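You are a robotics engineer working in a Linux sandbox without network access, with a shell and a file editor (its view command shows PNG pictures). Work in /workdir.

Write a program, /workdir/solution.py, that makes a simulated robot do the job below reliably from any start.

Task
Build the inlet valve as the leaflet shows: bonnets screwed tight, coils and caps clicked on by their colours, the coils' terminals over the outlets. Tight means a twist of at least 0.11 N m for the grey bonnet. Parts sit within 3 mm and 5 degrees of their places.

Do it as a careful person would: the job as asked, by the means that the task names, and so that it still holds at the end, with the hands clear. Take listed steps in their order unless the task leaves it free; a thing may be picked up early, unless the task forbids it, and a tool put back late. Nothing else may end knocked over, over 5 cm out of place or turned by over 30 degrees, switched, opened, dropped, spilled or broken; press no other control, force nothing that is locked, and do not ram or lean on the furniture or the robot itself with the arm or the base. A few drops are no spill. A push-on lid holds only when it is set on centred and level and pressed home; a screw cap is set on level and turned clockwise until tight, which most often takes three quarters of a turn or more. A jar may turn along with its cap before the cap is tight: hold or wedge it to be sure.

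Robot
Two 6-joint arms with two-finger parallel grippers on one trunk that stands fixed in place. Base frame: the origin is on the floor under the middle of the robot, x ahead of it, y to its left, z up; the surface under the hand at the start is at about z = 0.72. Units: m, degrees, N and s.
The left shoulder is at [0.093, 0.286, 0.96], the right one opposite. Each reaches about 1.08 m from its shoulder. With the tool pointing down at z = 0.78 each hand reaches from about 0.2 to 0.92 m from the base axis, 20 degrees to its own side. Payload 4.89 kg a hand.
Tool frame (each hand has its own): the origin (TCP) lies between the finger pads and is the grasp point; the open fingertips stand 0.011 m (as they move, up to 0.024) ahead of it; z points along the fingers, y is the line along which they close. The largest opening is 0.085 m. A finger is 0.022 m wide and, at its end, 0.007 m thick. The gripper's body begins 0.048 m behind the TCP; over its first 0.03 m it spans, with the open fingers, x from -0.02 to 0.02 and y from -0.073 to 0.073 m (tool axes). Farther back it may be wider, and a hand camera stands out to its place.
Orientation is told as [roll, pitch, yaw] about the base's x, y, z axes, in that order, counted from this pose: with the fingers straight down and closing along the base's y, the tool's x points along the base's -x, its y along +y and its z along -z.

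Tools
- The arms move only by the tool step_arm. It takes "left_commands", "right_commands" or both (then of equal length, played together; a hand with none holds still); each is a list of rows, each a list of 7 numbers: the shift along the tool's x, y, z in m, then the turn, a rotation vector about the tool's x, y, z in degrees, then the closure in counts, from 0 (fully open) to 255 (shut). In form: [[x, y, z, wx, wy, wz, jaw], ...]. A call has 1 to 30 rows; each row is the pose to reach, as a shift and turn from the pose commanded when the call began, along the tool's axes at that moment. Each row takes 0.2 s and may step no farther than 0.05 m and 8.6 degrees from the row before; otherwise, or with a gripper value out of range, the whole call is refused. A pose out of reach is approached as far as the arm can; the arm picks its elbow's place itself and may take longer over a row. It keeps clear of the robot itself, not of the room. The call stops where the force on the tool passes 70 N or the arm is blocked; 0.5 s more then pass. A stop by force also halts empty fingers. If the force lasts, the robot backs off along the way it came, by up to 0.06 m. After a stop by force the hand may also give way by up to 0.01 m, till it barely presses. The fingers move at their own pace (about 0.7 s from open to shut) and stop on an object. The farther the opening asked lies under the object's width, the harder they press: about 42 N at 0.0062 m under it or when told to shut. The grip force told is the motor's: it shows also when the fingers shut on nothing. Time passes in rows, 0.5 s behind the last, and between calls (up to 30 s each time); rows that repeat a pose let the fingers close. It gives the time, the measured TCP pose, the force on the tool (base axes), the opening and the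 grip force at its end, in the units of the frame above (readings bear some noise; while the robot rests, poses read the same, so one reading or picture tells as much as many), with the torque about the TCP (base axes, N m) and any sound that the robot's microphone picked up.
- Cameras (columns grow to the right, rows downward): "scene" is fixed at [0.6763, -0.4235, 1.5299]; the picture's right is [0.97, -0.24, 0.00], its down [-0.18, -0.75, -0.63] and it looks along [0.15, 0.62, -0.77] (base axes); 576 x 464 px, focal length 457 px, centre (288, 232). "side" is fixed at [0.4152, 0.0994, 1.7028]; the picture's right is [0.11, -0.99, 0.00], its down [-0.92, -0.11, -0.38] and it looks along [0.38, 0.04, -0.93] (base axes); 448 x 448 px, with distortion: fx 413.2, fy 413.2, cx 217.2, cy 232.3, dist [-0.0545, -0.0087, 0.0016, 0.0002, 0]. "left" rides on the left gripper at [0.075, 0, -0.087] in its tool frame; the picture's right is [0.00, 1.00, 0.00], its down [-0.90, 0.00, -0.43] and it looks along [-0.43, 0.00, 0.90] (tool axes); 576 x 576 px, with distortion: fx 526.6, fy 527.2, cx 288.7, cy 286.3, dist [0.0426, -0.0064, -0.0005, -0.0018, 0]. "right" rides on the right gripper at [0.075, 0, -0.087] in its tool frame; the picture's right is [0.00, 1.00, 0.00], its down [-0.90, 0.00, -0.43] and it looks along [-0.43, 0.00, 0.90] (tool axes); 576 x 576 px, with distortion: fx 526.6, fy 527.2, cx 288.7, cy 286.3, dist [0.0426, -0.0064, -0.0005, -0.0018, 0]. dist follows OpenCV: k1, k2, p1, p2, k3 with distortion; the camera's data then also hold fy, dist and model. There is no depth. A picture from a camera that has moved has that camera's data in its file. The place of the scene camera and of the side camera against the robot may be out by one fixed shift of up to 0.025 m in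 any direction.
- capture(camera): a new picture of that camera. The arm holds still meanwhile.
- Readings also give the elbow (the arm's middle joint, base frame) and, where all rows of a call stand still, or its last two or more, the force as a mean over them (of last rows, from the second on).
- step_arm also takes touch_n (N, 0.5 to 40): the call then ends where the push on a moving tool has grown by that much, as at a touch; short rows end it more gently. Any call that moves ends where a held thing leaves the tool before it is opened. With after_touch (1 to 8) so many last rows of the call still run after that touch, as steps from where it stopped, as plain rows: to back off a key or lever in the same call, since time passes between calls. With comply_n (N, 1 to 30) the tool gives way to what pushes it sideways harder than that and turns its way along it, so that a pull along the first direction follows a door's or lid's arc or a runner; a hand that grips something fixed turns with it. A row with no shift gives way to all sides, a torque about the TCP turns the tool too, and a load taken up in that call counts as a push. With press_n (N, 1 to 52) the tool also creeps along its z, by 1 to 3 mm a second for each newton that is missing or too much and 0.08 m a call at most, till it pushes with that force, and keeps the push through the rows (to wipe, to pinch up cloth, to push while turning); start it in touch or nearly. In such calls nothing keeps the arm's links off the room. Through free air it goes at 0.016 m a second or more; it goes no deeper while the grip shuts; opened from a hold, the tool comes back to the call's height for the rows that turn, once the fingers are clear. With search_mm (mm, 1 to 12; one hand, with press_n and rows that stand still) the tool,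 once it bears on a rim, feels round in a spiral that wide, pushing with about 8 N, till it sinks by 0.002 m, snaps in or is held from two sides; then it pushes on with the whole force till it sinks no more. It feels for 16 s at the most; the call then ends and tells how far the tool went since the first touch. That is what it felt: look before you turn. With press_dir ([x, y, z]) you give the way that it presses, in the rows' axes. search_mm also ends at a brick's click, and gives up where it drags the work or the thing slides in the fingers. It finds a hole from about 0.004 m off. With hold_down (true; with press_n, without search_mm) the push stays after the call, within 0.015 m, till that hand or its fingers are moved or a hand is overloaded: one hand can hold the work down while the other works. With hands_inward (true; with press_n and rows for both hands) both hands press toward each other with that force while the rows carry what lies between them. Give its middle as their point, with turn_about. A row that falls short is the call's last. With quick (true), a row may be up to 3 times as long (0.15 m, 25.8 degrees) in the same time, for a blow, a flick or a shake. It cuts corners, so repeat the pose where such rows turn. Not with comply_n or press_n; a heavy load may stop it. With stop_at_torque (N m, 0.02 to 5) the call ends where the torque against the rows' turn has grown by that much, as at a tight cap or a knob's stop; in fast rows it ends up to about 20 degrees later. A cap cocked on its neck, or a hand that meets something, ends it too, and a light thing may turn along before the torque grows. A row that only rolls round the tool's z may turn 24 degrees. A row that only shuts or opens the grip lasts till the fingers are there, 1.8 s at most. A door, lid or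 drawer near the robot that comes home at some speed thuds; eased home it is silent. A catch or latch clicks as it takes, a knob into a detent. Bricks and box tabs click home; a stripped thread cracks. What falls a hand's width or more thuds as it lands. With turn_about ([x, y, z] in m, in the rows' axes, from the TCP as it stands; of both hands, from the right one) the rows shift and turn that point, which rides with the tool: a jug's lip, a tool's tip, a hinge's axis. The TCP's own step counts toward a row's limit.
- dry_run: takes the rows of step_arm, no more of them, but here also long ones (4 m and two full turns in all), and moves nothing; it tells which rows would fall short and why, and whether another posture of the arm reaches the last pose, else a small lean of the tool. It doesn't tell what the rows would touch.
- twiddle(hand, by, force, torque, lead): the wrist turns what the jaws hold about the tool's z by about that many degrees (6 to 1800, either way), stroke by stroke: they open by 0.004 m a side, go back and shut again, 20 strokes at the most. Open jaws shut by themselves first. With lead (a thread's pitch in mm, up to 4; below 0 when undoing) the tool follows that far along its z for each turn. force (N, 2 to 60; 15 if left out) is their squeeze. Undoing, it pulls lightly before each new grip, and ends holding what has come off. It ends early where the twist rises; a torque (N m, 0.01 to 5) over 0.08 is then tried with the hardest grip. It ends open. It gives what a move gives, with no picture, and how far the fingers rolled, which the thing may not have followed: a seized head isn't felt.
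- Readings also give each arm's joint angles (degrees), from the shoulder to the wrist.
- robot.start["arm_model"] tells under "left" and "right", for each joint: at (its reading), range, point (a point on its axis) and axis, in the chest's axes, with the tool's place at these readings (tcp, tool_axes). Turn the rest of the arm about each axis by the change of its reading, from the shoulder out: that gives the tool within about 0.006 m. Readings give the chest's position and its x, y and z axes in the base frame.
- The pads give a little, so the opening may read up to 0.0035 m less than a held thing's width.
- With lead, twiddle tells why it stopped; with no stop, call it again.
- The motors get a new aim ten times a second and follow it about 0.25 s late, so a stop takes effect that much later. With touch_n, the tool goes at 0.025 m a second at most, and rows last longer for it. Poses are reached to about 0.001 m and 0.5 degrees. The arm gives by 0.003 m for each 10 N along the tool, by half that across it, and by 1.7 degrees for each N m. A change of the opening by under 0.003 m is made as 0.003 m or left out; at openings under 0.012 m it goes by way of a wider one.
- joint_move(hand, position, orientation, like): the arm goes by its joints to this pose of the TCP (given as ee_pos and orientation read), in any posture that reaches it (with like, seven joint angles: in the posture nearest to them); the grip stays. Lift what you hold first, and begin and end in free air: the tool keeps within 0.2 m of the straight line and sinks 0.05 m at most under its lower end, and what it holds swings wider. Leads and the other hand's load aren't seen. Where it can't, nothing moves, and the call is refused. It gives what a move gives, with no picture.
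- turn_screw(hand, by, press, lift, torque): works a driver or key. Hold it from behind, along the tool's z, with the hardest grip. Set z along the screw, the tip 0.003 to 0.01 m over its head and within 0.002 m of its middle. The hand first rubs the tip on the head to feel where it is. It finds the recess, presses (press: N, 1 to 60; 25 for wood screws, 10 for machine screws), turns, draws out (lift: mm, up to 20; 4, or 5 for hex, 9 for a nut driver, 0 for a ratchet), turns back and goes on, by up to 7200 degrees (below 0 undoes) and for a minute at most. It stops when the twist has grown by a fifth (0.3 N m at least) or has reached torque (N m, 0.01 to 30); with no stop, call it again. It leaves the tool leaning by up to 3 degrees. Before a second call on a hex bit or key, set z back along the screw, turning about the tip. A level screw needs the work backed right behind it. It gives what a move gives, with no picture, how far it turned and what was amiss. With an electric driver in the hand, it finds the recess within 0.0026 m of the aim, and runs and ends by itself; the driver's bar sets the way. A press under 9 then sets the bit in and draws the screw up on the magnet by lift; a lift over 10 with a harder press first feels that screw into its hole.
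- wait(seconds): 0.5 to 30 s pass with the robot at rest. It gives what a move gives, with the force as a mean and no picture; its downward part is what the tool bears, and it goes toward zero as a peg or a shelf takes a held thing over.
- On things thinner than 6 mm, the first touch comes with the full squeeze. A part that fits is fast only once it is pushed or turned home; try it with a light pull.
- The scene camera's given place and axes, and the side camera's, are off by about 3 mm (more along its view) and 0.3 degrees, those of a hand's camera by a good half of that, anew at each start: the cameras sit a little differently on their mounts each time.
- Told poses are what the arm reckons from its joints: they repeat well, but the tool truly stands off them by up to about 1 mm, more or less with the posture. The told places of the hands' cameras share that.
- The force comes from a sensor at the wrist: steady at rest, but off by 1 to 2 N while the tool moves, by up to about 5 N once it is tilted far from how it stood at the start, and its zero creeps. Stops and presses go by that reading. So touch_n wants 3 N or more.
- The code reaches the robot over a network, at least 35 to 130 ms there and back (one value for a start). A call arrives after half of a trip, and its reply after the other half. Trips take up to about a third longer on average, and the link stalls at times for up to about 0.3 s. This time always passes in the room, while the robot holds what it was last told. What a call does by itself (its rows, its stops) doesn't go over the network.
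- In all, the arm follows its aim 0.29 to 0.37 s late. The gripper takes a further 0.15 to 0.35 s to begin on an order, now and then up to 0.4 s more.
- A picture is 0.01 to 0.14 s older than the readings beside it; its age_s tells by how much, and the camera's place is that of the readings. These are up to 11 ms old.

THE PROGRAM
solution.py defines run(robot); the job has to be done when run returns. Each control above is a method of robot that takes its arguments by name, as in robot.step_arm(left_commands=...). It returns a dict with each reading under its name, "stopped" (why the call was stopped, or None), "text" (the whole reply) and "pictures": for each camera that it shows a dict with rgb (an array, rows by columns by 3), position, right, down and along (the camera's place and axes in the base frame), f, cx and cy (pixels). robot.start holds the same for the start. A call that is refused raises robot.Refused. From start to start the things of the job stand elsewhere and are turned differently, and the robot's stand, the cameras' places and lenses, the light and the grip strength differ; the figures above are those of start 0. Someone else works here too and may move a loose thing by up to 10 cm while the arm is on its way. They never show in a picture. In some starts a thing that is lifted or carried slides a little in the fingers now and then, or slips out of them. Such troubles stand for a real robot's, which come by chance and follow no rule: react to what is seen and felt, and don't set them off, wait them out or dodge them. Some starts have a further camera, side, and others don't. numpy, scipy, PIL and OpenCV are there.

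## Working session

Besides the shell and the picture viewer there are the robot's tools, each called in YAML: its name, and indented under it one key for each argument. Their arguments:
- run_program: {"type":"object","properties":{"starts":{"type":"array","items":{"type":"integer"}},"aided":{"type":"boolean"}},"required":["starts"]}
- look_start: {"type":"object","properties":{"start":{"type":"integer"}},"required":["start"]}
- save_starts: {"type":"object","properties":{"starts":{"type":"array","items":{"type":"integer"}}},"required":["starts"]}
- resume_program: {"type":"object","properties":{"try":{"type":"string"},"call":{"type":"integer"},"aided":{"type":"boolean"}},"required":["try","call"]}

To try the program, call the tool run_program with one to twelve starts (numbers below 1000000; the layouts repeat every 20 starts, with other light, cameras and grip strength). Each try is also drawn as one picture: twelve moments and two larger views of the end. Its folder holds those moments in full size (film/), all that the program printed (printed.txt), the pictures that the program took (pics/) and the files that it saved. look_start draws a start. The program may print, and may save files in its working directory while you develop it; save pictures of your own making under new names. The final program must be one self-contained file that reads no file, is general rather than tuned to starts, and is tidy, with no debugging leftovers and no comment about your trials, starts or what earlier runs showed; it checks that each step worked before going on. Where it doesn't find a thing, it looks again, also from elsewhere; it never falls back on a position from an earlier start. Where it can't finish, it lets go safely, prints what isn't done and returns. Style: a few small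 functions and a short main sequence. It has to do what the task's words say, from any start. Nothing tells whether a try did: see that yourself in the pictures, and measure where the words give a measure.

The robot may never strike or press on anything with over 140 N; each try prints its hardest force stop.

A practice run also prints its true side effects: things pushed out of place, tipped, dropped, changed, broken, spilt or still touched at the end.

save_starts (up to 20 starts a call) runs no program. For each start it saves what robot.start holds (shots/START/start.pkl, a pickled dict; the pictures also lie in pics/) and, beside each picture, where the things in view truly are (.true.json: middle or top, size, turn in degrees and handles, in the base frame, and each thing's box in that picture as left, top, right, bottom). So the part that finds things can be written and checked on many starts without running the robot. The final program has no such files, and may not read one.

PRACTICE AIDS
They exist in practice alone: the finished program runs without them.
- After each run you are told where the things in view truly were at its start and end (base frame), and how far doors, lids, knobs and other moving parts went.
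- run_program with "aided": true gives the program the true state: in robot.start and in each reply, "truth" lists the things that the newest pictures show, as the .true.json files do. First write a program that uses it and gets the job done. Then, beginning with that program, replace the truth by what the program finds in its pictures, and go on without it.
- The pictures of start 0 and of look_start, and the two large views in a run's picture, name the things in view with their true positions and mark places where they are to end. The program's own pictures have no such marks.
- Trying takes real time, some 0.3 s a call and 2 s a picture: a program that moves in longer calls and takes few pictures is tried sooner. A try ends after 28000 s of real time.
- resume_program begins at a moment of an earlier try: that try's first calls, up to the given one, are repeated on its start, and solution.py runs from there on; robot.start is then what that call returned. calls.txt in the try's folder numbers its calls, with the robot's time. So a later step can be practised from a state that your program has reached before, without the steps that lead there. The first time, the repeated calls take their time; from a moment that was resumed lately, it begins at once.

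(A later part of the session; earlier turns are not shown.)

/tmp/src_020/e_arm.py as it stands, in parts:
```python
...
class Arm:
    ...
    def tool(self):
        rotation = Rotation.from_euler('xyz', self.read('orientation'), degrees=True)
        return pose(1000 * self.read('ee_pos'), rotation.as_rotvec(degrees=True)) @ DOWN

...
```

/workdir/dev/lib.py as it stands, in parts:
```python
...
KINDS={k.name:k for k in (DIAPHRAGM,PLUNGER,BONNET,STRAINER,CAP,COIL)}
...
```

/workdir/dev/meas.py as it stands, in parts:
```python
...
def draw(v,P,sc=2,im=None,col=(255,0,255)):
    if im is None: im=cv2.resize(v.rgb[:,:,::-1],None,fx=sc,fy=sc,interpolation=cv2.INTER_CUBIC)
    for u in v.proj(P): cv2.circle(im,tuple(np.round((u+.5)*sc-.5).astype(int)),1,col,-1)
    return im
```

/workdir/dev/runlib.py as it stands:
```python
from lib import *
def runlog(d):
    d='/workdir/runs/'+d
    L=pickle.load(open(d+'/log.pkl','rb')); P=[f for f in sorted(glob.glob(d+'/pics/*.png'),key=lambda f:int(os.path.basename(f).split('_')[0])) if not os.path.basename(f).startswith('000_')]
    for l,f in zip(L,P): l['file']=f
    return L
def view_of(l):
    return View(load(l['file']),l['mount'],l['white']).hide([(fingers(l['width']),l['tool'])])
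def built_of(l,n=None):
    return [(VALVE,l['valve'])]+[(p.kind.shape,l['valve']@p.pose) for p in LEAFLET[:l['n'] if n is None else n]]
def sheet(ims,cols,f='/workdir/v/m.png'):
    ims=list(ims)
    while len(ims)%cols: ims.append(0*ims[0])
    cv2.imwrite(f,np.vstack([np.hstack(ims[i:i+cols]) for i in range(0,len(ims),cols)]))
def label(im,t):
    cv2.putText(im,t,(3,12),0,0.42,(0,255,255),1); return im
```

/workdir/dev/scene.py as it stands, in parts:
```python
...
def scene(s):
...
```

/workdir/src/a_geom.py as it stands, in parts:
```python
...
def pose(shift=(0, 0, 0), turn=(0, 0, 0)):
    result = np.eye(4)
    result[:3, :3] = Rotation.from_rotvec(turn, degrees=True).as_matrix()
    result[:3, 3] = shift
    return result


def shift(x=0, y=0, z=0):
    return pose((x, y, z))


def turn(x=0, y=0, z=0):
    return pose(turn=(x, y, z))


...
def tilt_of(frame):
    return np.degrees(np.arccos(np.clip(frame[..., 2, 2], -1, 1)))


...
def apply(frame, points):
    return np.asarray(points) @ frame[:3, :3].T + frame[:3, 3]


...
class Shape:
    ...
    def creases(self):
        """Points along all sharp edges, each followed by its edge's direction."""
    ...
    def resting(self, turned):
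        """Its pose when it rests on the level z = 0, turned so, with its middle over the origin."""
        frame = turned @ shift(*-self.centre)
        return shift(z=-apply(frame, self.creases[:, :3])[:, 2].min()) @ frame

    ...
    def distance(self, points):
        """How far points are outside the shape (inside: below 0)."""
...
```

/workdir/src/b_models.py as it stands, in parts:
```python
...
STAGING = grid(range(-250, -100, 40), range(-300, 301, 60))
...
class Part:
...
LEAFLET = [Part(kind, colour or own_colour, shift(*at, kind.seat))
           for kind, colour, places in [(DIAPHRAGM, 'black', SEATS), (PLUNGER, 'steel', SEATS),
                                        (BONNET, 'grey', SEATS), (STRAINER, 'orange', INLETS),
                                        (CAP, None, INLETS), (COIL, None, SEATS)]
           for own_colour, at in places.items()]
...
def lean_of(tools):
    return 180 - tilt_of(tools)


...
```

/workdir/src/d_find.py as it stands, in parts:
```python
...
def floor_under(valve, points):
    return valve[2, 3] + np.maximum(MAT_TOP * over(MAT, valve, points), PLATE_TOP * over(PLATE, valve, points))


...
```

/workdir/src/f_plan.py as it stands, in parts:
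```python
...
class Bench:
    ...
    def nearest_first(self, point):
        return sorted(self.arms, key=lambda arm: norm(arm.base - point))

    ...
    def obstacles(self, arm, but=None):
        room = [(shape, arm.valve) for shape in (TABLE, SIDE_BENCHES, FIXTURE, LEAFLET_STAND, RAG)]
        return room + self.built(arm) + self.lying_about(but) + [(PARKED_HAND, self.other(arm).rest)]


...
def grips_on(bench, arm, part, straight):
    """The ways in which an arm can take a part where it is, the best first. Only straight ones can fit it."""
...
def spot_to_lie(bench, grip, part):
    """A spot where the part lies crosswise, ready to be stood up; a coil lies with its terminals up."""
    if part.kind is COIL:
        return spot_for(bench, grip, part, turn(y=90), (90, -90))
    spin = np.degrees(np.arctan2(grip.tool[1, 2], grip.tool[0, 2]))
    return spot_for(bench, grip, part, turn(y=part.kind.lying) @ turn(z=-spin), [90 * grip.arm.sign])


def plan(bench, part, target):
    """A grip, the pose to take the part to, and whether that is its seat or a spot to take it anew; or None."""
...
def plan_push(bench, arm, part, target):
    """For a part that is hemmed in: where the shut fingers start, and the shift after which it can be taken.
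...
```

```bash
cd /workdir && grep -n "DROP" runs/022_*/notes.txt | cut -c1-120; awk '/DROP yellow coil/{f=1} f' runs/022_start129/notes.txt | head -50 | cut -c1-220
```

```text
runs/022_start122/notes.txt:225:DROP blue coil [  2.71 -68.77 158.2 ]
runs/022_start123/notes.txt:50:DROP steel plunger [ -0.07  29.09 159.7 ]
runs/022_start125/notes.txt:38:DROP steel plunger [ 25.93 128.83 160.  ]
runs/022_start125/notes.txt:71:DROP steel plunger [ -0.59 -64.03 160.1 ]
runs/022_start127/notes.txt:29:DROP black diaphragm [ -6.98 -23.28 159.2 ]
runs/022_start127/notes.txt:113:DROP grey bonnet [ 27.36  61.4  160.3 ]
runs/022_start129/notes.txt:11:DROP black diaphragm [ 18.98 142.95 159.9 ]
runs/022_start129/notes.txt:50:DROP black diaphragm [-54.2  -11.63 159.4 ]
runs/022_start129/notes.txt:87:DROP steel plunger [ -4.72  71.54 159.8 ]
runs/022_start129/notes.txt:120:DROP grey bonnet [ 29.54 109.72 159.2 ]
runs/022_start129/notes.txt:173:DROP grey bonnet [-31.27 -33.52 160.1 ]
runs/022_start129/notes.txt:215:DROP red cap [ 41.2  -33.58 159.8 ]
runs/022_start129/notes.txt:267:DROP yellow coil [ 62.82 -23.23 159.7 ]
runs/022_start132/notes.txt:37:DROP steel plunger [ -1.76  63.34 160.2 ]
runs/022_start132/notes.txt:80:DROP steel plunger [-52.39  67.04 159.8 ]
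runs/022_start134/notes.txt:46:DROP steel plunger [-14.29 107.05 158.8 ]
runs/022_start134/notes.txt:65:DROP steel plunger [-16.01  83.74 159.  ]
runs/022_start137/notes.txt:77:DROP steel plunger [-22.34  84.42 159.1 ]
runs/022_start137/notes.txt:244:DROP red cap [ 41.93  20.66 159.5 ]
runs/022_start137/notes.txt:305:DROP yellow coil [-28.12 -12.1  158.9 ]
DROP yellow coil [ 62.82 -23.23 159.7 ]
MISHAP yellow coil it slipped out
survey [] 2
  close ['0.78 t90 true [-0.   0.4 -0.2] tilt 90/90']
yellow coil 0.78 [809.11 -53.53 746.79] tilt 89.93 right w 27 lean 14.59 14.59 to [555.63  22.73 739.07] 89.93 False t 2303.60
  pregrasp [ 0.27 -0.25 -0.18] [0.77] 1.00 true [-0.3  0.2 -0.3] tilt 90/90
  grip 26.80 27 41.6 [ 0.  -0.9  1.2] [-0.07 -0.28 -0.67]
  down [ 0.06  0.97 -0.58] [-1.1 -1.  -0.6]
  close ['0.79 t90 true [-0.1  0.   0. ] tilt 90/90']
yellow coil 0.79 [561.42  11.48 739.05] tilt 89.83 left w 27 lean 40.10 40.10 to [569.52  21.97 739.01] 89.83 False t 2342.70
  pregrasp [ 0.2   0.11 -0.79] [0.71] 1.00 true [-0.4 -0.  -0.6] tilt 90/90
  grip 26.80 27 42.0 [ 1.9  2.7 -0.2] [-0.27  0.38 -0.05]
  down [ 0.32 -0.06 -0.59] [-0.5  2.   0. ]
  close ['0.79 t90 true [-0.2 -0.   0. ] tilt 90/90']
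yellow coil 0.79 [561.3   11.69 739.07] tilt 90.17 left w 27 lean 40.18 40.18 to [569.59  21.9  739.11] 90.17 False t 2379.20
  pregrasp [ 0.03 -0.41 -0.5 ] [0.69] 1.00 true [-0.2  0.3 -0.4] tilt 90/90
  grip 27.10 27 42.4 [-0.8  2.6 -0.3] [-0.18  0.31  0.25]
  down [ 0.29 -0.23 -0.6 ] [ 0.3  1.7 -0.8]
  close ['0.79 t90 true [0.  0.1 0. ] tilt 90/90']
yellow coil 0.79 [561.29  11.39 739.07] tilt 90.11 left w 27 lean 40.24 40.24 to [569.71  21.8  739.09] 90.11 False t 2414.50
  pregrasp [ 0.28 -0.17 -0.69] [0.67] 1.00 true [-0.2  0.1 -0.7] tilt 90/90
  grip 27.10 27 41.2 [-0.4  2.   0.4] [ 0.66 -0.12 -0.19]
  down [ 0.55 -0.32 -0.59] [-1.   1.8 -0.3]
  close ['0.77 t90 true [ 0.  -0.3  0. ] tilt 90/90']
yellow coil 0.77 [561.53  11.61 739.07] tilt 90.17 left w 27 lean 40.20 40.20 to [569.81  21.72 739.11] 90.17 False t 2450.30
  pregrasp [ 0.11 -0.3  -0.73] [0.65] 1.00 true [-0.2 -0.1 -0.7] tilt 90/90
  grip 26.80 27 42.8 [-0.1  1.9  0. ] [ 0.6   0.63 -0.06]
  down [ 0.4  -0.77 -0.43] [-0.4  1.8 -0.4]
  close ['0.76 t90 true [-0.7 -0.7  0.1] tilt 90/90']
yellow coil 0.76 [561.24  11.35 739.13] tilt 90.48 left w 27 lean 40.15 40.15 to [569.94  21.6  739.24] 90.48 False t 2485.60
  pregrasp [ 0.26 -0.26 -0.66] [0.65] 1.00 true [-0.6 -0.7 -0.2] tilt 90/90
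  grip 27.10 27 40.5 [-1.   2.8 -0.7] [0.57 0.1  0.28]
  down [ 0.72  0.21 -0.56] [-0.3  1.7  0.1]
  close ['0.78 t90 true [ 0.2 -0.6  0.1] tilt 90/90']
yellow coil 0.78 [561.75  11.66 739.11] tilt 90.35 left w 27 lean 40.22 40.22 to [570.02  21.54 739.19] 90.35 False t 2520.90
  pregrasp [ 0.24 -0.1  -0.75] [0.66] 1.00 true [-0.1 -0.7 -0.8] tilt 90/90
  grip 27.10 27 40.1 [-0.4  1.6  0. ] [-0.34 -0.13 -0.15]
  down [ 0.26  0.1  -0.86] [-0.8  1.7  0.1]
  close ['0.77 t90 true [-0.4 -0.5  0. ] tilt 90/90']
yellow coil 0.77 [561.3   11.93 739.04] tilt 90.04 left w 27 lean 40.18 40.18 to [570.13  21.44 739.05] 90.04 False t 2556.40
  pregrasp [ 0.12 -0.28 -0.51] [0.69] 1.00 true [-0.4 -0.4 -0.3] tilt 90/90
  grip 26.80 27 43.2 [-0.2  2.4 -0.2] [-0.14  0.15  0.18]
  down [-0.22 -0.3  -0.51] [-0.5  1.7 -0.9]
  close ['0.78 t90 true [-0.1 -0.2  0. ] tilt 90/90']
yellow coil 0.78 [561.16  11.42 739.07] tilt 90.17 left w 27 lean 40.21 40.21 to [564.08  24.61 739.11] 90.17 False t 2591.50
  pregrasp [-0.02 -0.39 -0.69] [0.66] 1.00 true [-0.3  0.1 -0.6] tilt 90/90
  grip 26.80 27 42.2 [-0.8  2.4  0. ] [ 0.46  0.13 -0.01]
  down [ 0.49  0.02 -0.39] [0.8 2.  0.6]
  close ['0.76 t90 true [-0.3 -0.3  0. ] tilt 90/90']
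yellow coil 0.76 [561.64  11.76 739.06] tilt 89.93 left w 27 lean 40.23 40.23 to [564.21  24.58 739.04] 89.93 False t 2624.90
```

```bash
cd /workdir && awk '/DROP yellow coil/{f=1} f' runs/022_start137/notes.txt | head -20 | cut -c1-220; ls runs/022_start137/film | tail -5
```

```text
DROP yellow coil [-28.12 -12.1  158.9 ]
MISHAP yellow coil it slipped out
survey [] 2
  close ['0.79 t147 true [-0.6 -0.4  1.2] tilt 147/147']
MISHAP yellow coil there is no way to take it
survey ['coil 0.70 t147 '] 2
  views [0.1  0.02 0.06]
  close []
  close []
  close ['0.78 t147 true [0.6 0.3 1.1] tilt 147/147']
MISHAP yellow coil there is no way to take it
survey ['coil 0.70 t148 '] 2
  views [0.09 0.03 0.06]
  close []
  views [0.25 0.08 0.19]
  close []
  close ['0.81 t147 true [0.5 0.3 1.1] tilt 147/147']
MISHAP yellow coil there is no way to take it
survey ['coil 0.68 t147 '] 2
  views [0.12 0.03 0.09]
07_1876s.png
08_2380s.png
09_2999s.png
10_4136s.png
11_4570s.png
```

```bash
cd /workdir && cat dev/scene.py dev/t29.py dev/t14.py; export OMP_NUM_THREADS=1 OPENBLAS_NUM_THREADS=1; cat > dev/t32.py <<'E'
from runlib import *
ims=[]; keep={}
for s,name in ((137,'yellow coil'),(134,'steel plunger'),(125,'steel plunger'),(123,'steel plunger'),(132,'steel plunger'),(129,'yellow coil')):
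    L=runlog(f'022_start{s}')
    ls=[l for l in L if l['tag']=='stock' and any(n==name and sc>0.5 and norm(p[:3,3]-l['tool'][:3,3])<125 for n,p,sc in l['loose'])][-2:]
    for l in ls:
        v=view_of(l); n,p,sc=min([x for x in l['loose'] if x[0]==name],key=lambda x:norm(x[1][:3,3]-l['tool'][:3,3]))
        k=KINDS[name.split()[1]]
        ims.append(label(draw(v,[(k.shape,p)],1,(apply(p,k.shape.centre),150)),f'{s} {sc:.2f} t{tilt_of(p):.0f}'))
    keep[s]=(name,p,l['valve'],l['loose'],l['n'])
pickle.dump(keep,open('/workdir/dev/stuck22.pkl','wb'))
sheet(ims,4)
E
cd dev && python3 t32.py
```

```text
from lib import *
import time
class R: pass
CL=pickle.load(open('dev/close.pkl','rb'))
def scene(s):
    r=R(); r.start=pickle.load(open(f'shots/{s}/start.pkl','rb'))
    b=Bench(r)
    for a in b.arms: a.valve=shift(*BODY[s],720)
    for t in truth(s):
        p=true_part(t); p.score=.8
        if p.kind is STRAINER: pass
        if t['tilt']==0: p.pose[2,3]=floor_under(a.valve,p.middle)
        elif t['tilt']==105: p.pose=shift(*p.middle[:2],floor_under(a.valve,p.middle))@p.kind.shape.resting(pose(turn=turn_of(p.pose)))
        q=CL.get((s,t['name'],tuple(t['centre'])))
        if q is not None and norm(apply(q,p.kind.shape.centre)-p.middle)<8: p.pose=q
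        b.loose.append(p)
    return b
from t28 import *
import collections
for s in C:
    b,p,t=stuck(s); L=pickle.load(open(f'/workdir/runs/021_start{s}/log.pkl','rb'))
    ps={q.tobytes():Part(t.kind,t.colour,q,sc) for l in L for nm,q,sc in l.get('loose',[]) if nm==t.name and sc>0.45}
    ps=[q for q in ps.values() if norm(q.middle-p.middle)<7][:12] or [p]; o=[]
    for q in ps:
        b.loose[0]=q; r=plan(b,q,t)
        o.append(r and f"w{r[0].width:.0f}/l{lean_of(q.pose@r[0].tool):.0f}/t{tilt_of(r[1]):.0f}/c{r[0].cost:.0f}")
    print(s,*o)
from runlib import *
from scene import *
for d,name in (('011_start48','steel plunger'),('011_start54','black diaphragm'),('011_start56','red coil'),('011_start47','red coil'),('012_start73','orange strainer')):
    l=[l for l in runlog(d) if l['tag']=='stock'][-1]
    b=scene(int(d[9:])%20); b.loose=[Part(KINDS[n.split()[1]],n.split()[0],p,s) for n,p,s in l['loose']]; b.fitted=LEAFLET[:l['n']]
    for a in b.arms: a.valve=l['valve']
    target=LEAFLET[l['n']]; part=b.like(target)[0]; t0=time.process_time()
    print(d,part.name,part.middle-l['valve'][:3,3],tilt_of(part.pose),part.pose[:3,2],bool(plan(b,part,target)))
    b.loose.remove(part)
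    try:
        s,w=plan_push(b,b.nearest_first(part.middle)[0],part,target); print('  ',s[:3,3]-part.middle,s[:3,0],w[:3,3],time.process_time()-t0)
    except Mishap as m: print(m,time.process_time()-t0)
b=scene(2); b.loose=[]; a=b.arms[0]
for n in (0,6,9,11,13):
  target=LEAFLET[n]; b.fitted=LEAFLET[:n]; k=target.kind
  for tr in [turn(z=30)@turn(x=180)]+([turn(z=50)@turn(y=90)@turn(z=s) for s in (0,90,270)]+[turn(y=-50),turn(y=-130)] if k is COIL else []):
    part=Part(k,target.colour,a.valve@shift(100,-220,MAT_TOP)@k.shape.resting(tr)); txt=''
    for i in range(5):
        r=plan(b,part,target)
        if not r: txt+=' NONE'; break
        g,place,final=r; txt+=f" {g.arm.side[0]}(t{tilt_of(part.pose):.0f}>{tilt_of(place):.0f} w{g.width:.0f} {lean_of(part.pose@g.tool):.0f}>{lean_of(place@g.tool):.0f} x{place[2,0]:.0f})"
        if final: break
        part=Part(k,target.colour,place)
    print(target.name,turn_of(tr).round(),txt,flush=True)
```

View /workdir/v/m.png

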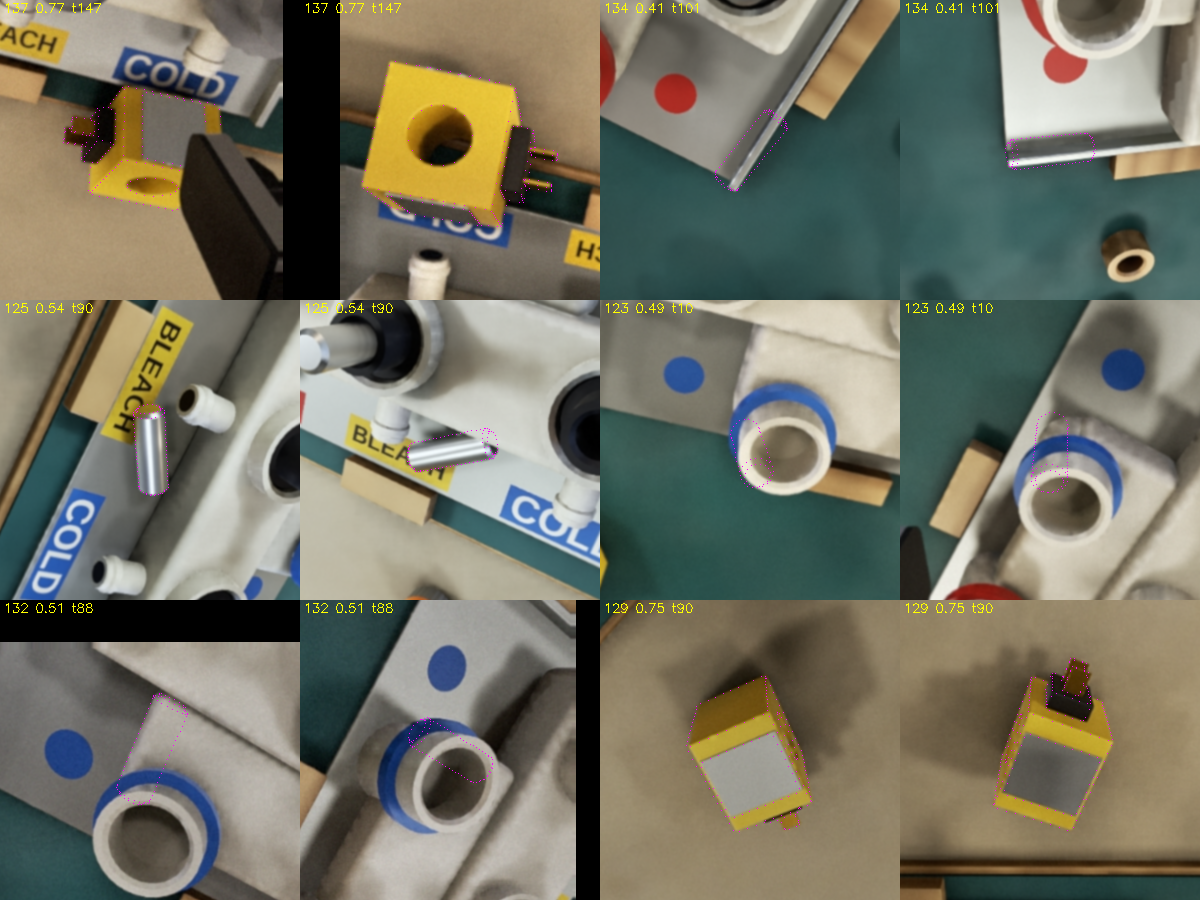

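```bash
cd /workdir && grep -B14 -A14 "does not sit" runs/022_start122/notes.txt | cut -c1-200; echo ======; grep -B14 -A34 "does not sit" runs/022_start137/notes.txt | cut -c1-200; echo =====; grep -B12 -A14 "does not sit" runs/022_start127/notes.txt | cut -c1-200
```

```text
  valve [0.23 0.22] 0.15 [0.81] in hand true [ 0.4 -1.  -0.1] tilt 0/0
  down [-0.21 -0.31 -0.06] [-0.3  0.8  2.6]
  press 4 {} 2.90 790.10
  eased [-0.21 -0.31 -0.16] [-0.2  0.5  2.9]
  sits [0.59] true [ 0.6 -0.9  0.2] tilt 0/0
  close ['0.87 t0 true [-1.1 -0.1  0.6] tilt 0/0']
black diaphragm 0.87 [784.84 232.71 737.56] tilt 0.00 left w 17 lean 0.00 0.00 to [791.4    0.68 755.7 ] 0.00 True t 185.50
  pregrasp [ 0.11  0.05 -0.01] [0.85] 1.00 true [-1.2 -0.   0.6] tilt 0/0
  grip 14.30 17 5.7 [ 0.6 -0.2  0.7] [-0.19  0.31 -0.54]
  valve [-0.33  0.04] -0.13 [0.78] in hand true [ 0.2 -0.9  0.6] tilt 0/0
  down [-1.05  0.24  1.26] [0.  0.6 0.4]
  press 4 {} 3.90 791.20
  eased [-0.75  0.14  0.86] [0.  0.4 3.3]
  sits [0.36] OFF [ 1.7 -1.4 -2.8] tilt 14/0
MISHAP black diaphragm it does not sit right
survey ['plun 0.69 t0 ', 'bonn 0.69 t105 ', 'plun 0.62 t0 ', 'plun 0.62 t0 ', 'diap 0.61 t95 ', 'plun 0.37 t0 '] 15
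  close ['0.79 t15 true [-0.6 -1.3  0.6] tilt 14/15']
  sits [0.66] true [ 0.5 -0.9  0.2] tilt 0/0
  close ['0.79 t15 true [-0.2 -1.4 -0. ] tilt 14/15']
black diaphragm 0.79 [790.21   0.48 767.47] tilt 14.68 left w 17 lean 14.68 0.00 to [791.07   0.72 755.7 ] 0.00 True t 327.90
  pregrasp [ 0.05  0.3  -0.02] [0.71] 0.47 true [ 0.8 -1.1 -0.8] tilt 14/15
  grip 14.30 17 6.2 [ 1.  -0.4  0.5] [-0.    0.24  0.08]
  valve [0.16 0.01] 0.01 [0.78] in hand true [ 1.1 -1.4  0.4] tilt 2/0
  down [0.77 0.06 2.78] [ 0.2  0.3 -0.1]
  press 4 {} 3.80 793.10
  eased [1.37 0.06 1.38] [-0.7  0.6  2.6]
  sits [0.66] true [ 0.9 -1.1  0.2] tilt 0/0
  close ['0.73 t106 true [0.2 0.8 0.9] tilt 105/106']
black diaphragm 0.73 [703.7  163.34 730.94] tilt 105.57 left w 17 lean 50.57 50.00 to [581.23  -9.77 733.33] 105.00 False t 368.10
======
  press 6 {} 6.60 779.70
left valve [740.28  50.31 720.1 ] -0.07 [-0.78  1.68  0.46] [0.8  0.74 0.77 0.81]
  press 6 {} 6.50 780.40
right valve [739.57  50.5  720.8 ] 0.03 [ 1.65 -0.38  0.5 ] [0.87 0.8  0.81 0.85]
survey ['plun 0.69 t0 ', 'plun 0.57 t0 ', 'plun 0.57 t0 '] 16
  close ['0.80 t0 true [ 0.6 -0.2  0.6] tilt 0/0']
black diaphragm 0.80 [655.52 413.31 729.6 ] tilt 0.00 left w 17 lean 0.00 0.00 to [740.36 114.31 755.6 ] 0.00 True t 150.10
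  pregrasp [-0.    0.08 -0.02] [0.78] 1.00 true [-0.5 -0.4  0.6] tilt 0/0
  grip 14.30 17 6.0 [0.2 0.2 0.3] [ 0.12 -0.6   0.38]
  valve [ 0.16 -0.  ] 0.09 [0.77] in hand true [ 0.2 -0.   0.3] tilt 0/0
  down [-0.6  -0.45  1.48] [ 1.3 -0.2  0.2]
  press 4 {} 4.10 790.00
  eased [-0.4  -0.55  0.68] [0.7 0.5 3.1]
  sits [0.27] OFF [ 1.2 -0.8 -2.9] tilt 14/0
MISHAP black diaphragm it does not sit right
survey ['plun 0.61 t0 ', 'plun 0.58 t0 ', 'plun 0.45 t13 ', 'diap 0.39 t108 '] 17
  close ['0.68 t143 OFF [ 0.3 -2.6 -2.3] tilt 14/143']
  close ['0.70 t141 OFF [ 0.7 -2.6 -2.6] tilt 14/141']
black diaphragm 0.70 [740.44 113.38 764.6 ] tilt 141.31 right w 24 lean 56.45 20.00 to [569.6  -0.4 733.9] 105.00 False t 283.00
  pregrasp [-0.04  0.17 -0.09] [0.3] 0.82 OFF [ 3.6 -0.6 -0.9] tilt 14/141
  grip 19.30 24 0.1 [ 1.3  0.2 -1.1] [-0.11 -0.22  0.03]
MISHAP black diaphragm the jaws missed it
survey ['plun 0.62 t0 ', 'plun 0.62 t0 ', 'plun 0.55 t0 ', 'plun 0.37 t91 '] 16
  close ['0.75 t14 true [ 0.5  0.1 -0.4] tilt 14/14']
  close ['0.74 t13 true [ 0.5  0.6 -0.2] tilt 14/13']
black diaphragm 0.74 [739.11 114.68 767.55] tilt 13.41 left w 17 lean 13.41 0.00 to [740.42 114.3  755.6 ] 0.00 True t 440.40
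  pregrasp [0.21 0.01 0.03] [0.71] 0.64 true [ 0.2  0.7 -0.4] tilt 14/13
  grip 14.00 17 5.4 [ 0.8 -0.9  0.5] [-0.03 -0.51 -0.04]
  valve [-0.05 -0.1 ] 0.02 [0.74] in hand true [-0.3  0.   0.7] tilt 3/0
  down [-0.48 -0.1   4.96] [ 0.7 -1.  -0.2]
  press 4 {} 2.70 793.70
  eased [-0.68 -0.1   1.96] [-2.2 -0.8  2.7]
   ! 473.50 step_arm {'stopped': 'stopped in row 8 (left hand): the held thing left the tool; the commanded pose is now the measured one'}
  press 4 {'search_mm': 4} 0.91 788.20
  eased [ 0.82  1.3  -3.54] [ 0.3 -1.4  0.9]
  sits [0.57] true [0.5 0.7 0.1] tilt 0/0
  close ['0.84 t0 true [0.3 0.  0.6] tilt 0/0']
black diaphragm 0.84 [618.3 138.9 729.6] tilt 0.00 left w 17 lean 0.00 0.00 to [740.39  50.21 755.6 ] 0.00 True t 490.80
  pregrasp [-0.03  0.03 -0.01] [0.82] 1.00 true [-0.1  0.3  0.6] tilt 0/0
   ! 500.70 step_arm {'stopped': 'stopped in row 2 (left hand): the held thing left the tool; the commanded pose is now the measured one'}
  grip 13.70 17 7.1 [ 0.6 -0.8  0.6] [-0.13 -0.25  0.29]
  valve [-0.02  0.77] -0.22 [0.76] in hand true [ 0.2 -0.3  0.4] tilt 0/0
  down [-0.1   0.06  0.19] [ 0.8 -0.1  2.8]
  press 4 {} 4.50 789.60
  eased [-0.1  -0.04  0.19] [ 1.  -0.4  0.3]
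  sits [0.6] true [ 0.  -1.1  0.1] tilt 0/0
  close ['0.80 t0 true [-0.2 -0.3  0.6] tilt 0/0']
black diaphragm 0.80 [778.35 431.07 729.6 ] tilt 0.00 left w 17 lean 0.00 0.00 to [740.17 -13.02 755.6 ] 0.00 True t 531.50
  pregrasp [-0.01 -0.01  0.  ] [0.] 1.00 OFF [52.6 45.5  0.4] tilt 0/0
=====
  press 20 {} 20.32 793.60
  eased [ 0.31 -0.42 -0.27] [0.1 1.2 3.1]
  sits [0.53] true [0.7 0.3 0.7] tilt 0/0
  close ['0.70 t0 true [-0.4  0.4  0.5] tilt 0/0']
orange strainer 0.70 [ 761.56 -323.45  741.49] tilt 0.00 right w 4 lean 0.00 0.00 to [842.71 -32.27 754.2 ] 0.00 True t 1716.80
  pregrasp [-0.    0.05  0.  ] [0.63] 1.00 true [0.4 0.4 0.5] tilt 0/0
  grip 3.80 4 34.0 [-1.3  0.   0.6] [-0.1   0.04 -0.5 ]
  valve [-0.62 -0.21] 0.00 [0.62] in hand true [ 0.5 -0.   0.3] tilt 1/0
  down [ 0.31  0.28 -0.2 ] [-0.9 -0.6  2.4]
  press 20 {} 20.20 794.50
  eased [ 0.61  0.28 -0.3 ] [-0.9 -0.3  1.1]
  sits [0.44] true [0.5 0.9 0.7] tilt 0/0
MISHAP orange strainer it does not sit right
survey [] 5
  close ['0.65 t2 true [-1.   0.2  0. ] tilt 0/2']
  sits [0.52] true [-0.4  0.4  0.5] tilt 0/0
  close ['0.64 t2 true [-0.6  0.8 -0.4] tilt 0/2']
orange strainer 0.64 [842.08 -32.44 766.56] tilt 1.69 right w 4 lean 1.69 0.00 to [842.09 -32.48 754.2 ] 0.00 True t 1861.40
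  pregrasp [ 0.08  0.11 -0.  ] [0.41] 0.32 true [-0.3 -0.8 -0.5] tilt 0/2
  grip 3.80 4 33.8 [-1.3 -0.5  1. ] [-0.25  0.26  0.25]
  valve [0.03 0.13] -0.11 [0.62] in hand true [-0.3 -0.5 -1.6] tilt 1/0
  down [-0.26  0.09 -1.25] [-0.3 -0.4  2. ]
  press 20 {} 19.42 794.80
  eased [ 0.64 -0.31 -1.25] [-0.5  0.9  4.1]
  sits [0.53] true [-0.4  0.1  0.7] tilt 0/0
  close ['0.86 t0 true [-0.4  0.4 -0.1] tilt 0/0']
red cap 0.86 [ 807.59 -321.38  741.93] tilt 0.00 right w 33.30 lean 0.00 0.00 to [841.76  31.56 758.2 ] 0.00 True t 1905.60
```

```bash
cd /workdir && for r in $(ls runs | cut -c1-3 | sort -u); do n=$(ls -d runs/${r}_* | wc -l); echo -n "$r n=$n: "; for f in runs/${r}_*/notes.txt; do [ -f $f ] && awk '/^DROP/{d=1} /^MISHAP/{ if(!d && /slipped/) print $3; d=0}' $f; done | sort | uniq -c | tr -s ' \n' ' '; echo; done
```

```text
002 n=1: 
003 n=1: 
004 n=1: 
005 n=1: 
006 n=2: 
007 n=12: 
008 n=2: 
009 n=12:  1 bonnet 2 coil 1 strainer 
010 n=3: 
011 n=8:  1 bonnet 2 coil 1 diaphragm 1 strainer 
012 n=12:  1 bonnet 2 cap 1 coil 1 diaphragm 1 plunger 6 strainer 
013 n=1: 
014 n=1: 
015 n=1: 
016 n=1: 
017 n=1: 
018 n=10: 
019 n=3: 
020 n=12:  1 bonnet 5 coil 3 diaphragm 
021 n=8:  1 plunger 
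022 n=8:  2 diaphragm 
```

```bash
cd /workdir && for f in runs/02[012]_*/notes.txt runs/01[0-9]_*/notes.txt; do awk -v f=$f '/^DROP/{d=1} / tilt .* lean /{last=$0; v=0} /^  valve/{v=1} /left the tool/{st=$2" "$8} /^MISHAP/{ if(!d && /slipped/) {n=split(last,a," "); print substr(f,6,13), $2,$3, "afterlook",v, "t0",a[n], "stop", st, a[n-2]}; d=0}' $f; done | head -70
```

```text
020_start101/ black diaphragm afterlook 0 t0 153.50 stop 165.40 6 True
020_start101/ blue coil afterlook 0 t0 1352.50 stop 1364.20 8 True
020_start104/ blue coil afterlook 0 t0 1123.40 stop 1135.90 8 True
020_start105/ black diaphragm afterlook 0 t0 196.90 stop 210.30 3 True
020_start113/ red coil afterlook 0 t0 1126.50 stop 1138.60 9 True
020_start115/ grey bonnet afterlook 0 t0 703.90 stop 714.90 4 False
020_start115/ red coil afterlook 0 t0 1228.30 stop 1239.80 5 True
020_start118/ black diaphragm afterlook 0 t0 190.90 stop 205.20 7 True
020_start118/ blue coil afterlook 0 t0 1417.70 stop 1430.10 4 False
021_start134/ steel plunger afterlook 0 t0 692.00 stop 711.10 5 False
022_start127/ black diaphragm afterlook 0 t0 402.60 stop 417.70 2 False
022_start134/ black diaphragm afterlook 0 t0 188.00 stop 197.80 1 True
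011_start43/n grey bonnet afterlook 0 t0 1526.60 stop 1539.70 5 False
011_start43/n orange strainer afterlook 0 t0 1922.40 stop 1935.10 5 True
011_start47/n black diaphragm afterlook 0 t0 144.70 stop 160.30 15 True
011_start47/n red coil afterlook 0 t0 2044.00 stop 2064.90 5 True
011_start51/n red coil afterlook 0 t0 3514.50 stop 3529.60 5 True
012_start60/n black diaphragm afterlook 0 t0 352.50 stop 366.20 6 True
012_start62/n red cap afterlook 0 t0 1068.80 stop 1087.90 5 False
012_start62/n red cap afterlook 0 t0 1228.90 stop 1251.10 17 False
012_start63/n orange strainer afterlook 0 t0 920.60 stop 942.00 4 True
012_start63/n orange strainer afterlook 0 t0 1142.50 stop 1157.00 7 True
012_start71/n steel plunger afterlook 0 t0 338.30 stop 350.70 11 True
012_start72/n grey bonnet afterlook 0 t0 517.20 stop 530.00 5 False
012_start73/n orange strainer afterlook 0 t0 862.20 stop 877.50 6 True
012_start74/n orange strainer afterlook 0 t0 1234.30 stop 1246.90 5 True
012_start74/n orange strainer afterlook 0 t0 1353.80 stop 1375.40 5 True
012_start74/n yellow coil afterlook 0 t0 2068.90 stop 2092.80 15 False
012_start77/n orange strainer afterlook 0 t0 914.40 stop 931.40 5 True
```

```bash
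cd /workdir && export OMP_NUM_THREADS=1 OPENBLAS_NUM_THREADS=1; cat > dev/t33.py <<'E'
"""t33.py SEED COUNT N... : random rest poses, whole chain of plans"""
from scene import *
rng=np.random.default_rng(int(sys.argv[1])); import collections
B=[scene(s) for s in (2,9,14,12)]
def chain(b,part,target):
    txt=''
    for i in range(8):
        b.loose=[part]; r=plan(b,part,target)
        if not r:
            b.loose=[]
            try: _,w=plan_push(b,b.nearest_first(part.middle)[0],part,target)
            except Mishap: return 99,txt+' NONE'
            txt+=' push'; place=w@part.pose
        else:
            g,place,final=r; txt+=f" {g.arm.side[0]}(t{tilt_of(place):.0f} w{g.width:.0f} {lean_of(part.pose@g.tool):.0f}>{lean_of(place@g.tool):.0f})"
            if final: return i+1,txt
        part=Part(part.kind,part.colour,place,1)
    return 50,txt[:150]
if __name__=='__main__':
  for n in map(int,sys.argv[3:]):
    target=LEAFLET[n]; k=target.kind; C=collections.Counter()
    while sum(C.values())<int(sys.argv[2]):
        b=B[rng.integers(4)]; a=b.arms[0]; b.fitted=LEAFLET[:n]; b.loose=[]
        at=apply(a.valve,(rng.uniform(-200,220),rng.uniform(-150,400)*(1 if n<9 else -1),0))
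        tr=turn(z=rng.uniform(0,360))@[turn(),turn(y=180),*[turn(y=k.lying)@turn(z=z) for z in (0,90,270)]][rng.integers(5)]
        f=shift(*at[:2],0)@k.shape.resting(tr); pts=apply(f,k.shape.creases[:,:3]); fl=floor_under(a.valve,pts)
        f=shift(z=fl.max())@f; pts=apply(f,k.shape.creases[:,:3])
        if min(s.distance(apply(inv(q),pts)).min() for s,q in b.obstacles(a))<-0.3: continue
        c,txt=chain(b,Part(k,target.colour,f,1),target); C[c]+=1
        if c>4: print(target.name,(at-a.valve[:3,3]).round()[:2],'x',f[:3,0].round(1),'z',f[:3,2].round(1),txt,flush=True)
    print(target.name,sorted(C.items()),flush=True)
E
(timeout 570 python3 dev/t33.py 1 80 14 > /tmp/p0.txt 2>&1 &) ; timeout 570 python3 dev/t33.py 2 25 1 4 7 10 12 > /tmp/p1.txt 2>&1; sleep 5; cat /tmp/p0.txt /tmp/p1.txt | cut -c1-230
```

```text
yellow coil [ 126. -187.] x [ 0.5  0.9 -0. ] z [ 0.9 -0.5  0. ]  r(t90 w27 40>40) r(t90 w27 40>40) r(t90 w27 40>40) r(t90 w27 40>40) r(t90 w27 40>40) r(t90 w27 40>40) r(t90 w27 40>40) r(t90 w27 40>40)
yellow coil [ 158. -176.] x [-1.  -0.1 -0. ] z [-0.1  1.   0. ]  r(t90 w27 15>15) r(t90 w27 30>30) r(t90 w27 30>30) r(t90 w27 30>30) r(t90 w27 30>30) r(t90 w27 30>30) r(t90 w27 30>30) r(t90 w27 30>30)
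yellow coil [  14. -131.] x [-1. -0.  0.] z [ 0. -1.  0.]  r(t90 w27 40>40) r(t90 w27 40>40) r(t90 w27 40>40) r(t90 w27 40>40) r(t90 w27 40>40) r(t90 w27 40>40) r(t90 w27 40>40) r(t90 w27 40>40)
yellow coil [-82.  32.] x [-0.8  0.6  0. ] z [-0.6 -0.8  0. ]  l(t90 w27 0>0) l(t90 w27 30>30) l(t90 w27 30>30) l(t90 w27 30>30) l(t90 w27 30>30) l(t90 w27 30>30) l(t90 w27 30>30) l(t90 w27 30>30)
yellow coil [205.  67.] x [0.1 1.  0. ] z [-1.   0.1  0. ]  NONE
yellow coil [ -22. -174.] x [ 0.2 -1.   0. ] z [1.  0.2 0. ]  l(t90 w27 30>30) l(t90 w27 40>40) l(t90 w27 40>40) l(t90 w27 40>40) l(t90 w27 40>40) l(t90 w27 40>40) l(t90 w27 40>40) l(t90 w27 40>40)
yellow coil [ 186. -305.] x [ 0.7  0.8 -0. ] z [ 0.8 -0.7  0. ]  r(t90 w27 40>40) r(t90 w27 40>40) r(t90 w27 40>40) r(t90 w27 40>40) r(t90 w27 40>40) r(t90 w27 40>40) r(t90 w27 40>40) r(t90 w27 40>40)
yellow coil [ 121. -234.] x [-0.7 -0.7 -0. ] z [ 0.  0. -1.]  r(t180 w38 50>50) r(t180 w38 50>50) r(t180 w38 50>50) r(t180 w38 50>50) r(t180 w38 50>50) r(t180 w38 50>50) r(t180 w38 50>50) r(t180 w38 50>50)
yellow coil [ 108. -181.] x [1.  0.2 0. ] z [-0.2  1.   0. ]  r(t90 w27 40>40) r(t90 w27 40>40) r(t90 w27 40>40) r(t90 w27 40>40) r(t90 w27 40>40) r(t90 w27 40>40) r(t90 w27 40>40) r(t90 w27 40>40)
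yellow coil [-94. 109.] x [ 0.2  1.  -0. ] z [ 1.  -0.2  0. ]  r(t90 w27 15>15) r(t90 w27 40>40) r(t90 w27 40>40) r(t90 w27 40>40) r(t90 w27 40>40) r(t90 w27 40>40) r(t90 w27 40>40) r(t90 w27 40>40)
yellow coil [ 155. -366.] x [-0.1  1.  -0. ] z [1.  0.1 0. ]  r(t90 w27 20>20) r(t90 w27 30>30) r(t90 w27 30>30) r(t90 w27 30>30) r(t90 w27 30>30) r(t90 w27 30>30) r(t90 w27 30>30) r(t90 w27 30>30)
yellow coil [88. 64.] x [-0.  0. -1.] z [-0.8  0.7  0. ]  NONE
yellow coil [-147. -293.] x [ 0.9  0.5 -0. ] z [ 0.5 -0.9  0. ]  r(t90 w27 20>20) r(t90 w27 40>40) r(t90 w27 40>40) r(t90 w27 40>40) r(t90 w27 40>40) r(t90 w27 40>40) r(t90 w27 40>40) r(t90 w27 40>40)
yellow coil [127.  -3.] x [-0.9  0.5 -0. ] z [ 0. -0. -1.]  l(t180 w38 10>10) l(t180 w38 50>50) l(t180 w38 50>50) l(t180 w38 50>50) l(t180 w38 50>50) l(t180 w38 50>50) l(t180 w38 50>50) l(t180 w38 50>50)
yellow coil [ 197. -297.] x [-1.   0.1 -0. ] z [ 0. -0. -1.]  r(t180 w38 50>50) r(t180 w38 50>50) r(t180 w38 50>50) r(t180 w38 50>50) r(t180 w38 50>50) r(t180 w38 50>50) r(t180 w38 50>50) r(t180 w38 50>50)
yellow coil [215. -73.] x [ 0.3 -1.  -0. ] z [-0.  0. -1.]  NONE
yellow coil [(1, 10), (2, 14), (3, 31), (4, 9), (50, 13), (99, 3)]
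black diaphragm [(1, 6), (2, 5), (3, 14)]
steel plunger [(1, 4), (2, 13), (3, 8)]
grey bonnet [(1, 2), (2, 11), (3, 12)]
orange strainer [(1, 5), (2, 10), (3, 10)]
blue cap [ 206. -175.] x [-0.9 -0.4 -0. ] z [-0.4  0.9  0. ]  NONE
blue cap [(1, 4), (2, 15), (3, 5), (99, 1)]
```

```bash
cd /workdir && export OMP_NUM_THREADS=1 OPENBLAS_NUM_THREADS=1; cat > dev/t34.py <<'E'
from t33 import *
n=14; target=LEAFLET[n]; k=target.kind
b=B[int(sys.argv[1])]; a=b.arms[0]; b.fitted=LEAFLET[:n]
spots=sorted(apply(a.valve,STAGING),key=lambda s:norm(s[:2]-(600,0)))
print(spots[0])
for name,tr in (('down',turn(x=180)),('side+',turn(x=90)),('side-',turn(x=-90)),('tup',turn(y=90))):
    o=[]
    for yaw in range(0,360,30):
        part=Part(k,target.colour,pose(spots[0],(0,0,yaw))@k.shape.resting(tr),1); b.loose=[part]
        g,place,final=plan(b,part,target)
        o.append(f"{yaw}:"+(f"{g.arm.side[0]}{lean_of(part.pose@g.tool):.0f}>{lean_of(place@g.tool):.0f}/c{g.cost:.0f}" if (place[2,0]<-0.9 if name!='tup' else place[2,2]>0.9) else '-'))
    print(name,*o,flush=True)
E
(timeout 570 python3 dev/t34.py 0 > /tmp/p0.txt 2>&1 &) ; timeout 570 python3 dev/t34.py 1 > /tmp/p1.txt 2>&1; sleep 5; cat /tmp/p0.txt /tmp/p1.txt | cut -c1-300
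```

```text
[580.   0. 720.]
down 0:r50>40/c138 30:r50>40/c138 60:r50>40/c139 90:l65>25/c133 120:r65>25/c133 150:r50>40/c139 180:r50>40/c138 210:l50>40/c139 240:l65>25/c133 270:r65>25/c133 300:l50>40/c139 330:l50>40/c138
side+ 0:r25>65/c83 30:r25>65/c82 60:r25>65/c83 90:r25>65/c85 120:r25>65/c85 150:r25>65/c86 180:l25>65/c87 210:l25>65/c86 240:l25>65/c85 270:l25>65/c84 300:l25>65/c83 330:l25>65/c82
side- 0:r25>65/c83 30:r25>65/c82 60:r25>65/c83 90:r25>65/c85 120:r25>65/c85 150:r25>65/c86 180:l25>65/c87 210:l25>65/c86 240:l25>65/c85 270:l25>65/c84 300:l25>65/c83 330:l25>65/c82
tup 0:r50>40/c34 30:l50>40/c34 60:r45>45/c35 90:r50>40/c35 120:l50>40/c35 150:l50>40/c34 180:r50>40/c34 210:r50>40/c34 240:r50>40/c35 270:l50>40/c35 300:l45>45/c34 330:r50>40/c34
[560.  10. 720.]
down 0:l50>40/c138 30:r50>40/c138 60:r50>40/c139 90:l65>25/c133 120:r25>65/c155 150:- 180:- 210:l25>65/c157 240:l25>65/c156 270:r65>25/c133 300:l50>40/c139 330:l50>40/c139
side+ 0:- 30:- 60:- 90:- 120:- 150:- 180:- 210:- 240:- 270:- 300:- 330:-
side- 0:- 30:- 60:- 90:- 120:- 150:- 180:- 210:- 240:- 270:- 300:- 330:-
tup 0:- 30:- 60:l30>60/c81 90:r50>40/c34 120:l50>40/c35 150:l50>40/c34 180:l50>40/c34 210:r50>40/c34 240:r50>40/c34 270:l50>40/c35 300:l50>40/c62 330:-
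```

```bash
cd /workdir && export OMP_NUM_THREADS=1 OPENBLAS_NUM_THREADS=1; cat > dev/t35.py <<'E'
from t33 import *
n=14; target=LEAFLET[n]; k=target.kind
b=B[0]; a=b.arms[0]; b.fitted=LEAFLET[:n]
part=Part(k,target.colour,pose((580,0,720),(0,0,30))@k.shape.resting(turn(x=90)),1); b.loose=[part]
print(k.holds[2][0]); print(k.shape.resting(turn(y=90)))
G=sorted([g for arm in b.arms for g in grips_on(b,arm,part,False)],key=lambda g:g.cost)
for g in G[:14]: print(g.arm.side,round(g.cost),g.tool[:3,2],g.tool[:3,0],g.tool[:3,3],lean_of(part.pose@g.tool).round(),lean_of(turn(y=90)@g.tool).round(),spot_to_lie(b,g,part) is not None)
E
python3 dev/t35.py
```

```text
Traceback (most recent call last):
  File "/workdir/dev/t35.py", line 1, in <module>
    from t33 import *
  File "/workdir/dev/t33.py", line 3, in <module>
    rng=np.random.default_rng(int(sys.argv[1])); import collections
                                  ~~~~~~~~^^^
IndexError: list index out of range
```

```bash
cd /workdir && export OMP_NUM_THREADS=1 OPENBLAS_NUM_THREADS=1; python3 dev/t35.py 0
```

```text
[[ 0.   0.  -1.   0. ]
 [-1.   0.  -0.   0. ]
 [ 0.   1.   0.  13.5]
 [ 0.   0.   0.   1. ]]
[[  0.    0.    1.  -13.5]
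 [  0.    1.    0.    0. ]
 [ -1.    0.    0.   17. ]
 [  0.    0.    0.    1. ]]
right 80 [ 0.64 -0.77 -0.  ] [-0.77 -0.64  0.  ] [-7.07 21.33 13.5 ] 40.0 50.0 False
right 80 [ 0.5  -0.87 -0.  ] [-0.87 -0.5   0.  ] [-4.1 19.1 13.5] 30.0 60.0 False
left 81 [ 0.64 -0.77 -0.  ] [-0.77 -0.64  0.  ] [-7.07 21.33 13.5 ] 40.0 50.0 False
right 81 [ 0.34 -0.94 -0.  ] [-0.94 -0.34  0.  ] [-6.01 16.53 13.5 ] 20.0 70.0 False
left 82 [ 0.5  -0.87 -0.  ] [-0.87 -0.5   0.  ] [-4.1 19.1 13.5] 30.0 60.0 False
right 82 [ 0.42 -0.91 -0.  ] [-0.91 -0.42  0.  ] [-8.28 17.75 13.5 ] 25.0 65.0 True
left 83 [ 0.64 -0.77 -0.  ] [ 0.77  0.64 -0.  ] [-7.07 21.33 13.5 ] 40.0 50.0 False
left 83 [ 0.34 -0.94 -0.  ] [-0.94 -0.34  0.  ] [-6.01 16.53 13.5 ] 20.0 70.0 False
left 84 [ 0.5  -0.87 -0.  ] [ 0.87  0.5  -0.  ] [-4.1 19.1 13.5] 30.0 60.0 False
left 84 [ 0.42 -0.91 -0.  ] [-0.91 -0.42  0.  ] [-8.28 17.75 13.5 ] 25.0 65.0 True
left 85 [ 0.34 -0.94 -0.  ] [ 0.94  0.34 -0.  ] [-6.01 16.53 13.5 ] 20.0 70.0 False
right 85 [ 0.57 -0.82 -0.  ] [-0.82 -0.57  0.  ] [-5.18 21.87 13.5 ] 35.0 55.0 False
right 85 [ 0.42 -0.91 -0.  ] [-0.91 -0.42  0.  ] [-2.42 19.38 13.5 ] 25.0 65.0 False
left 86 [ 0.42 -0.91 -0.  ] [ 0.91  0.42 -0.  ] [-8.28 17.75 13.5 ] 25.0 65.0 False
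```

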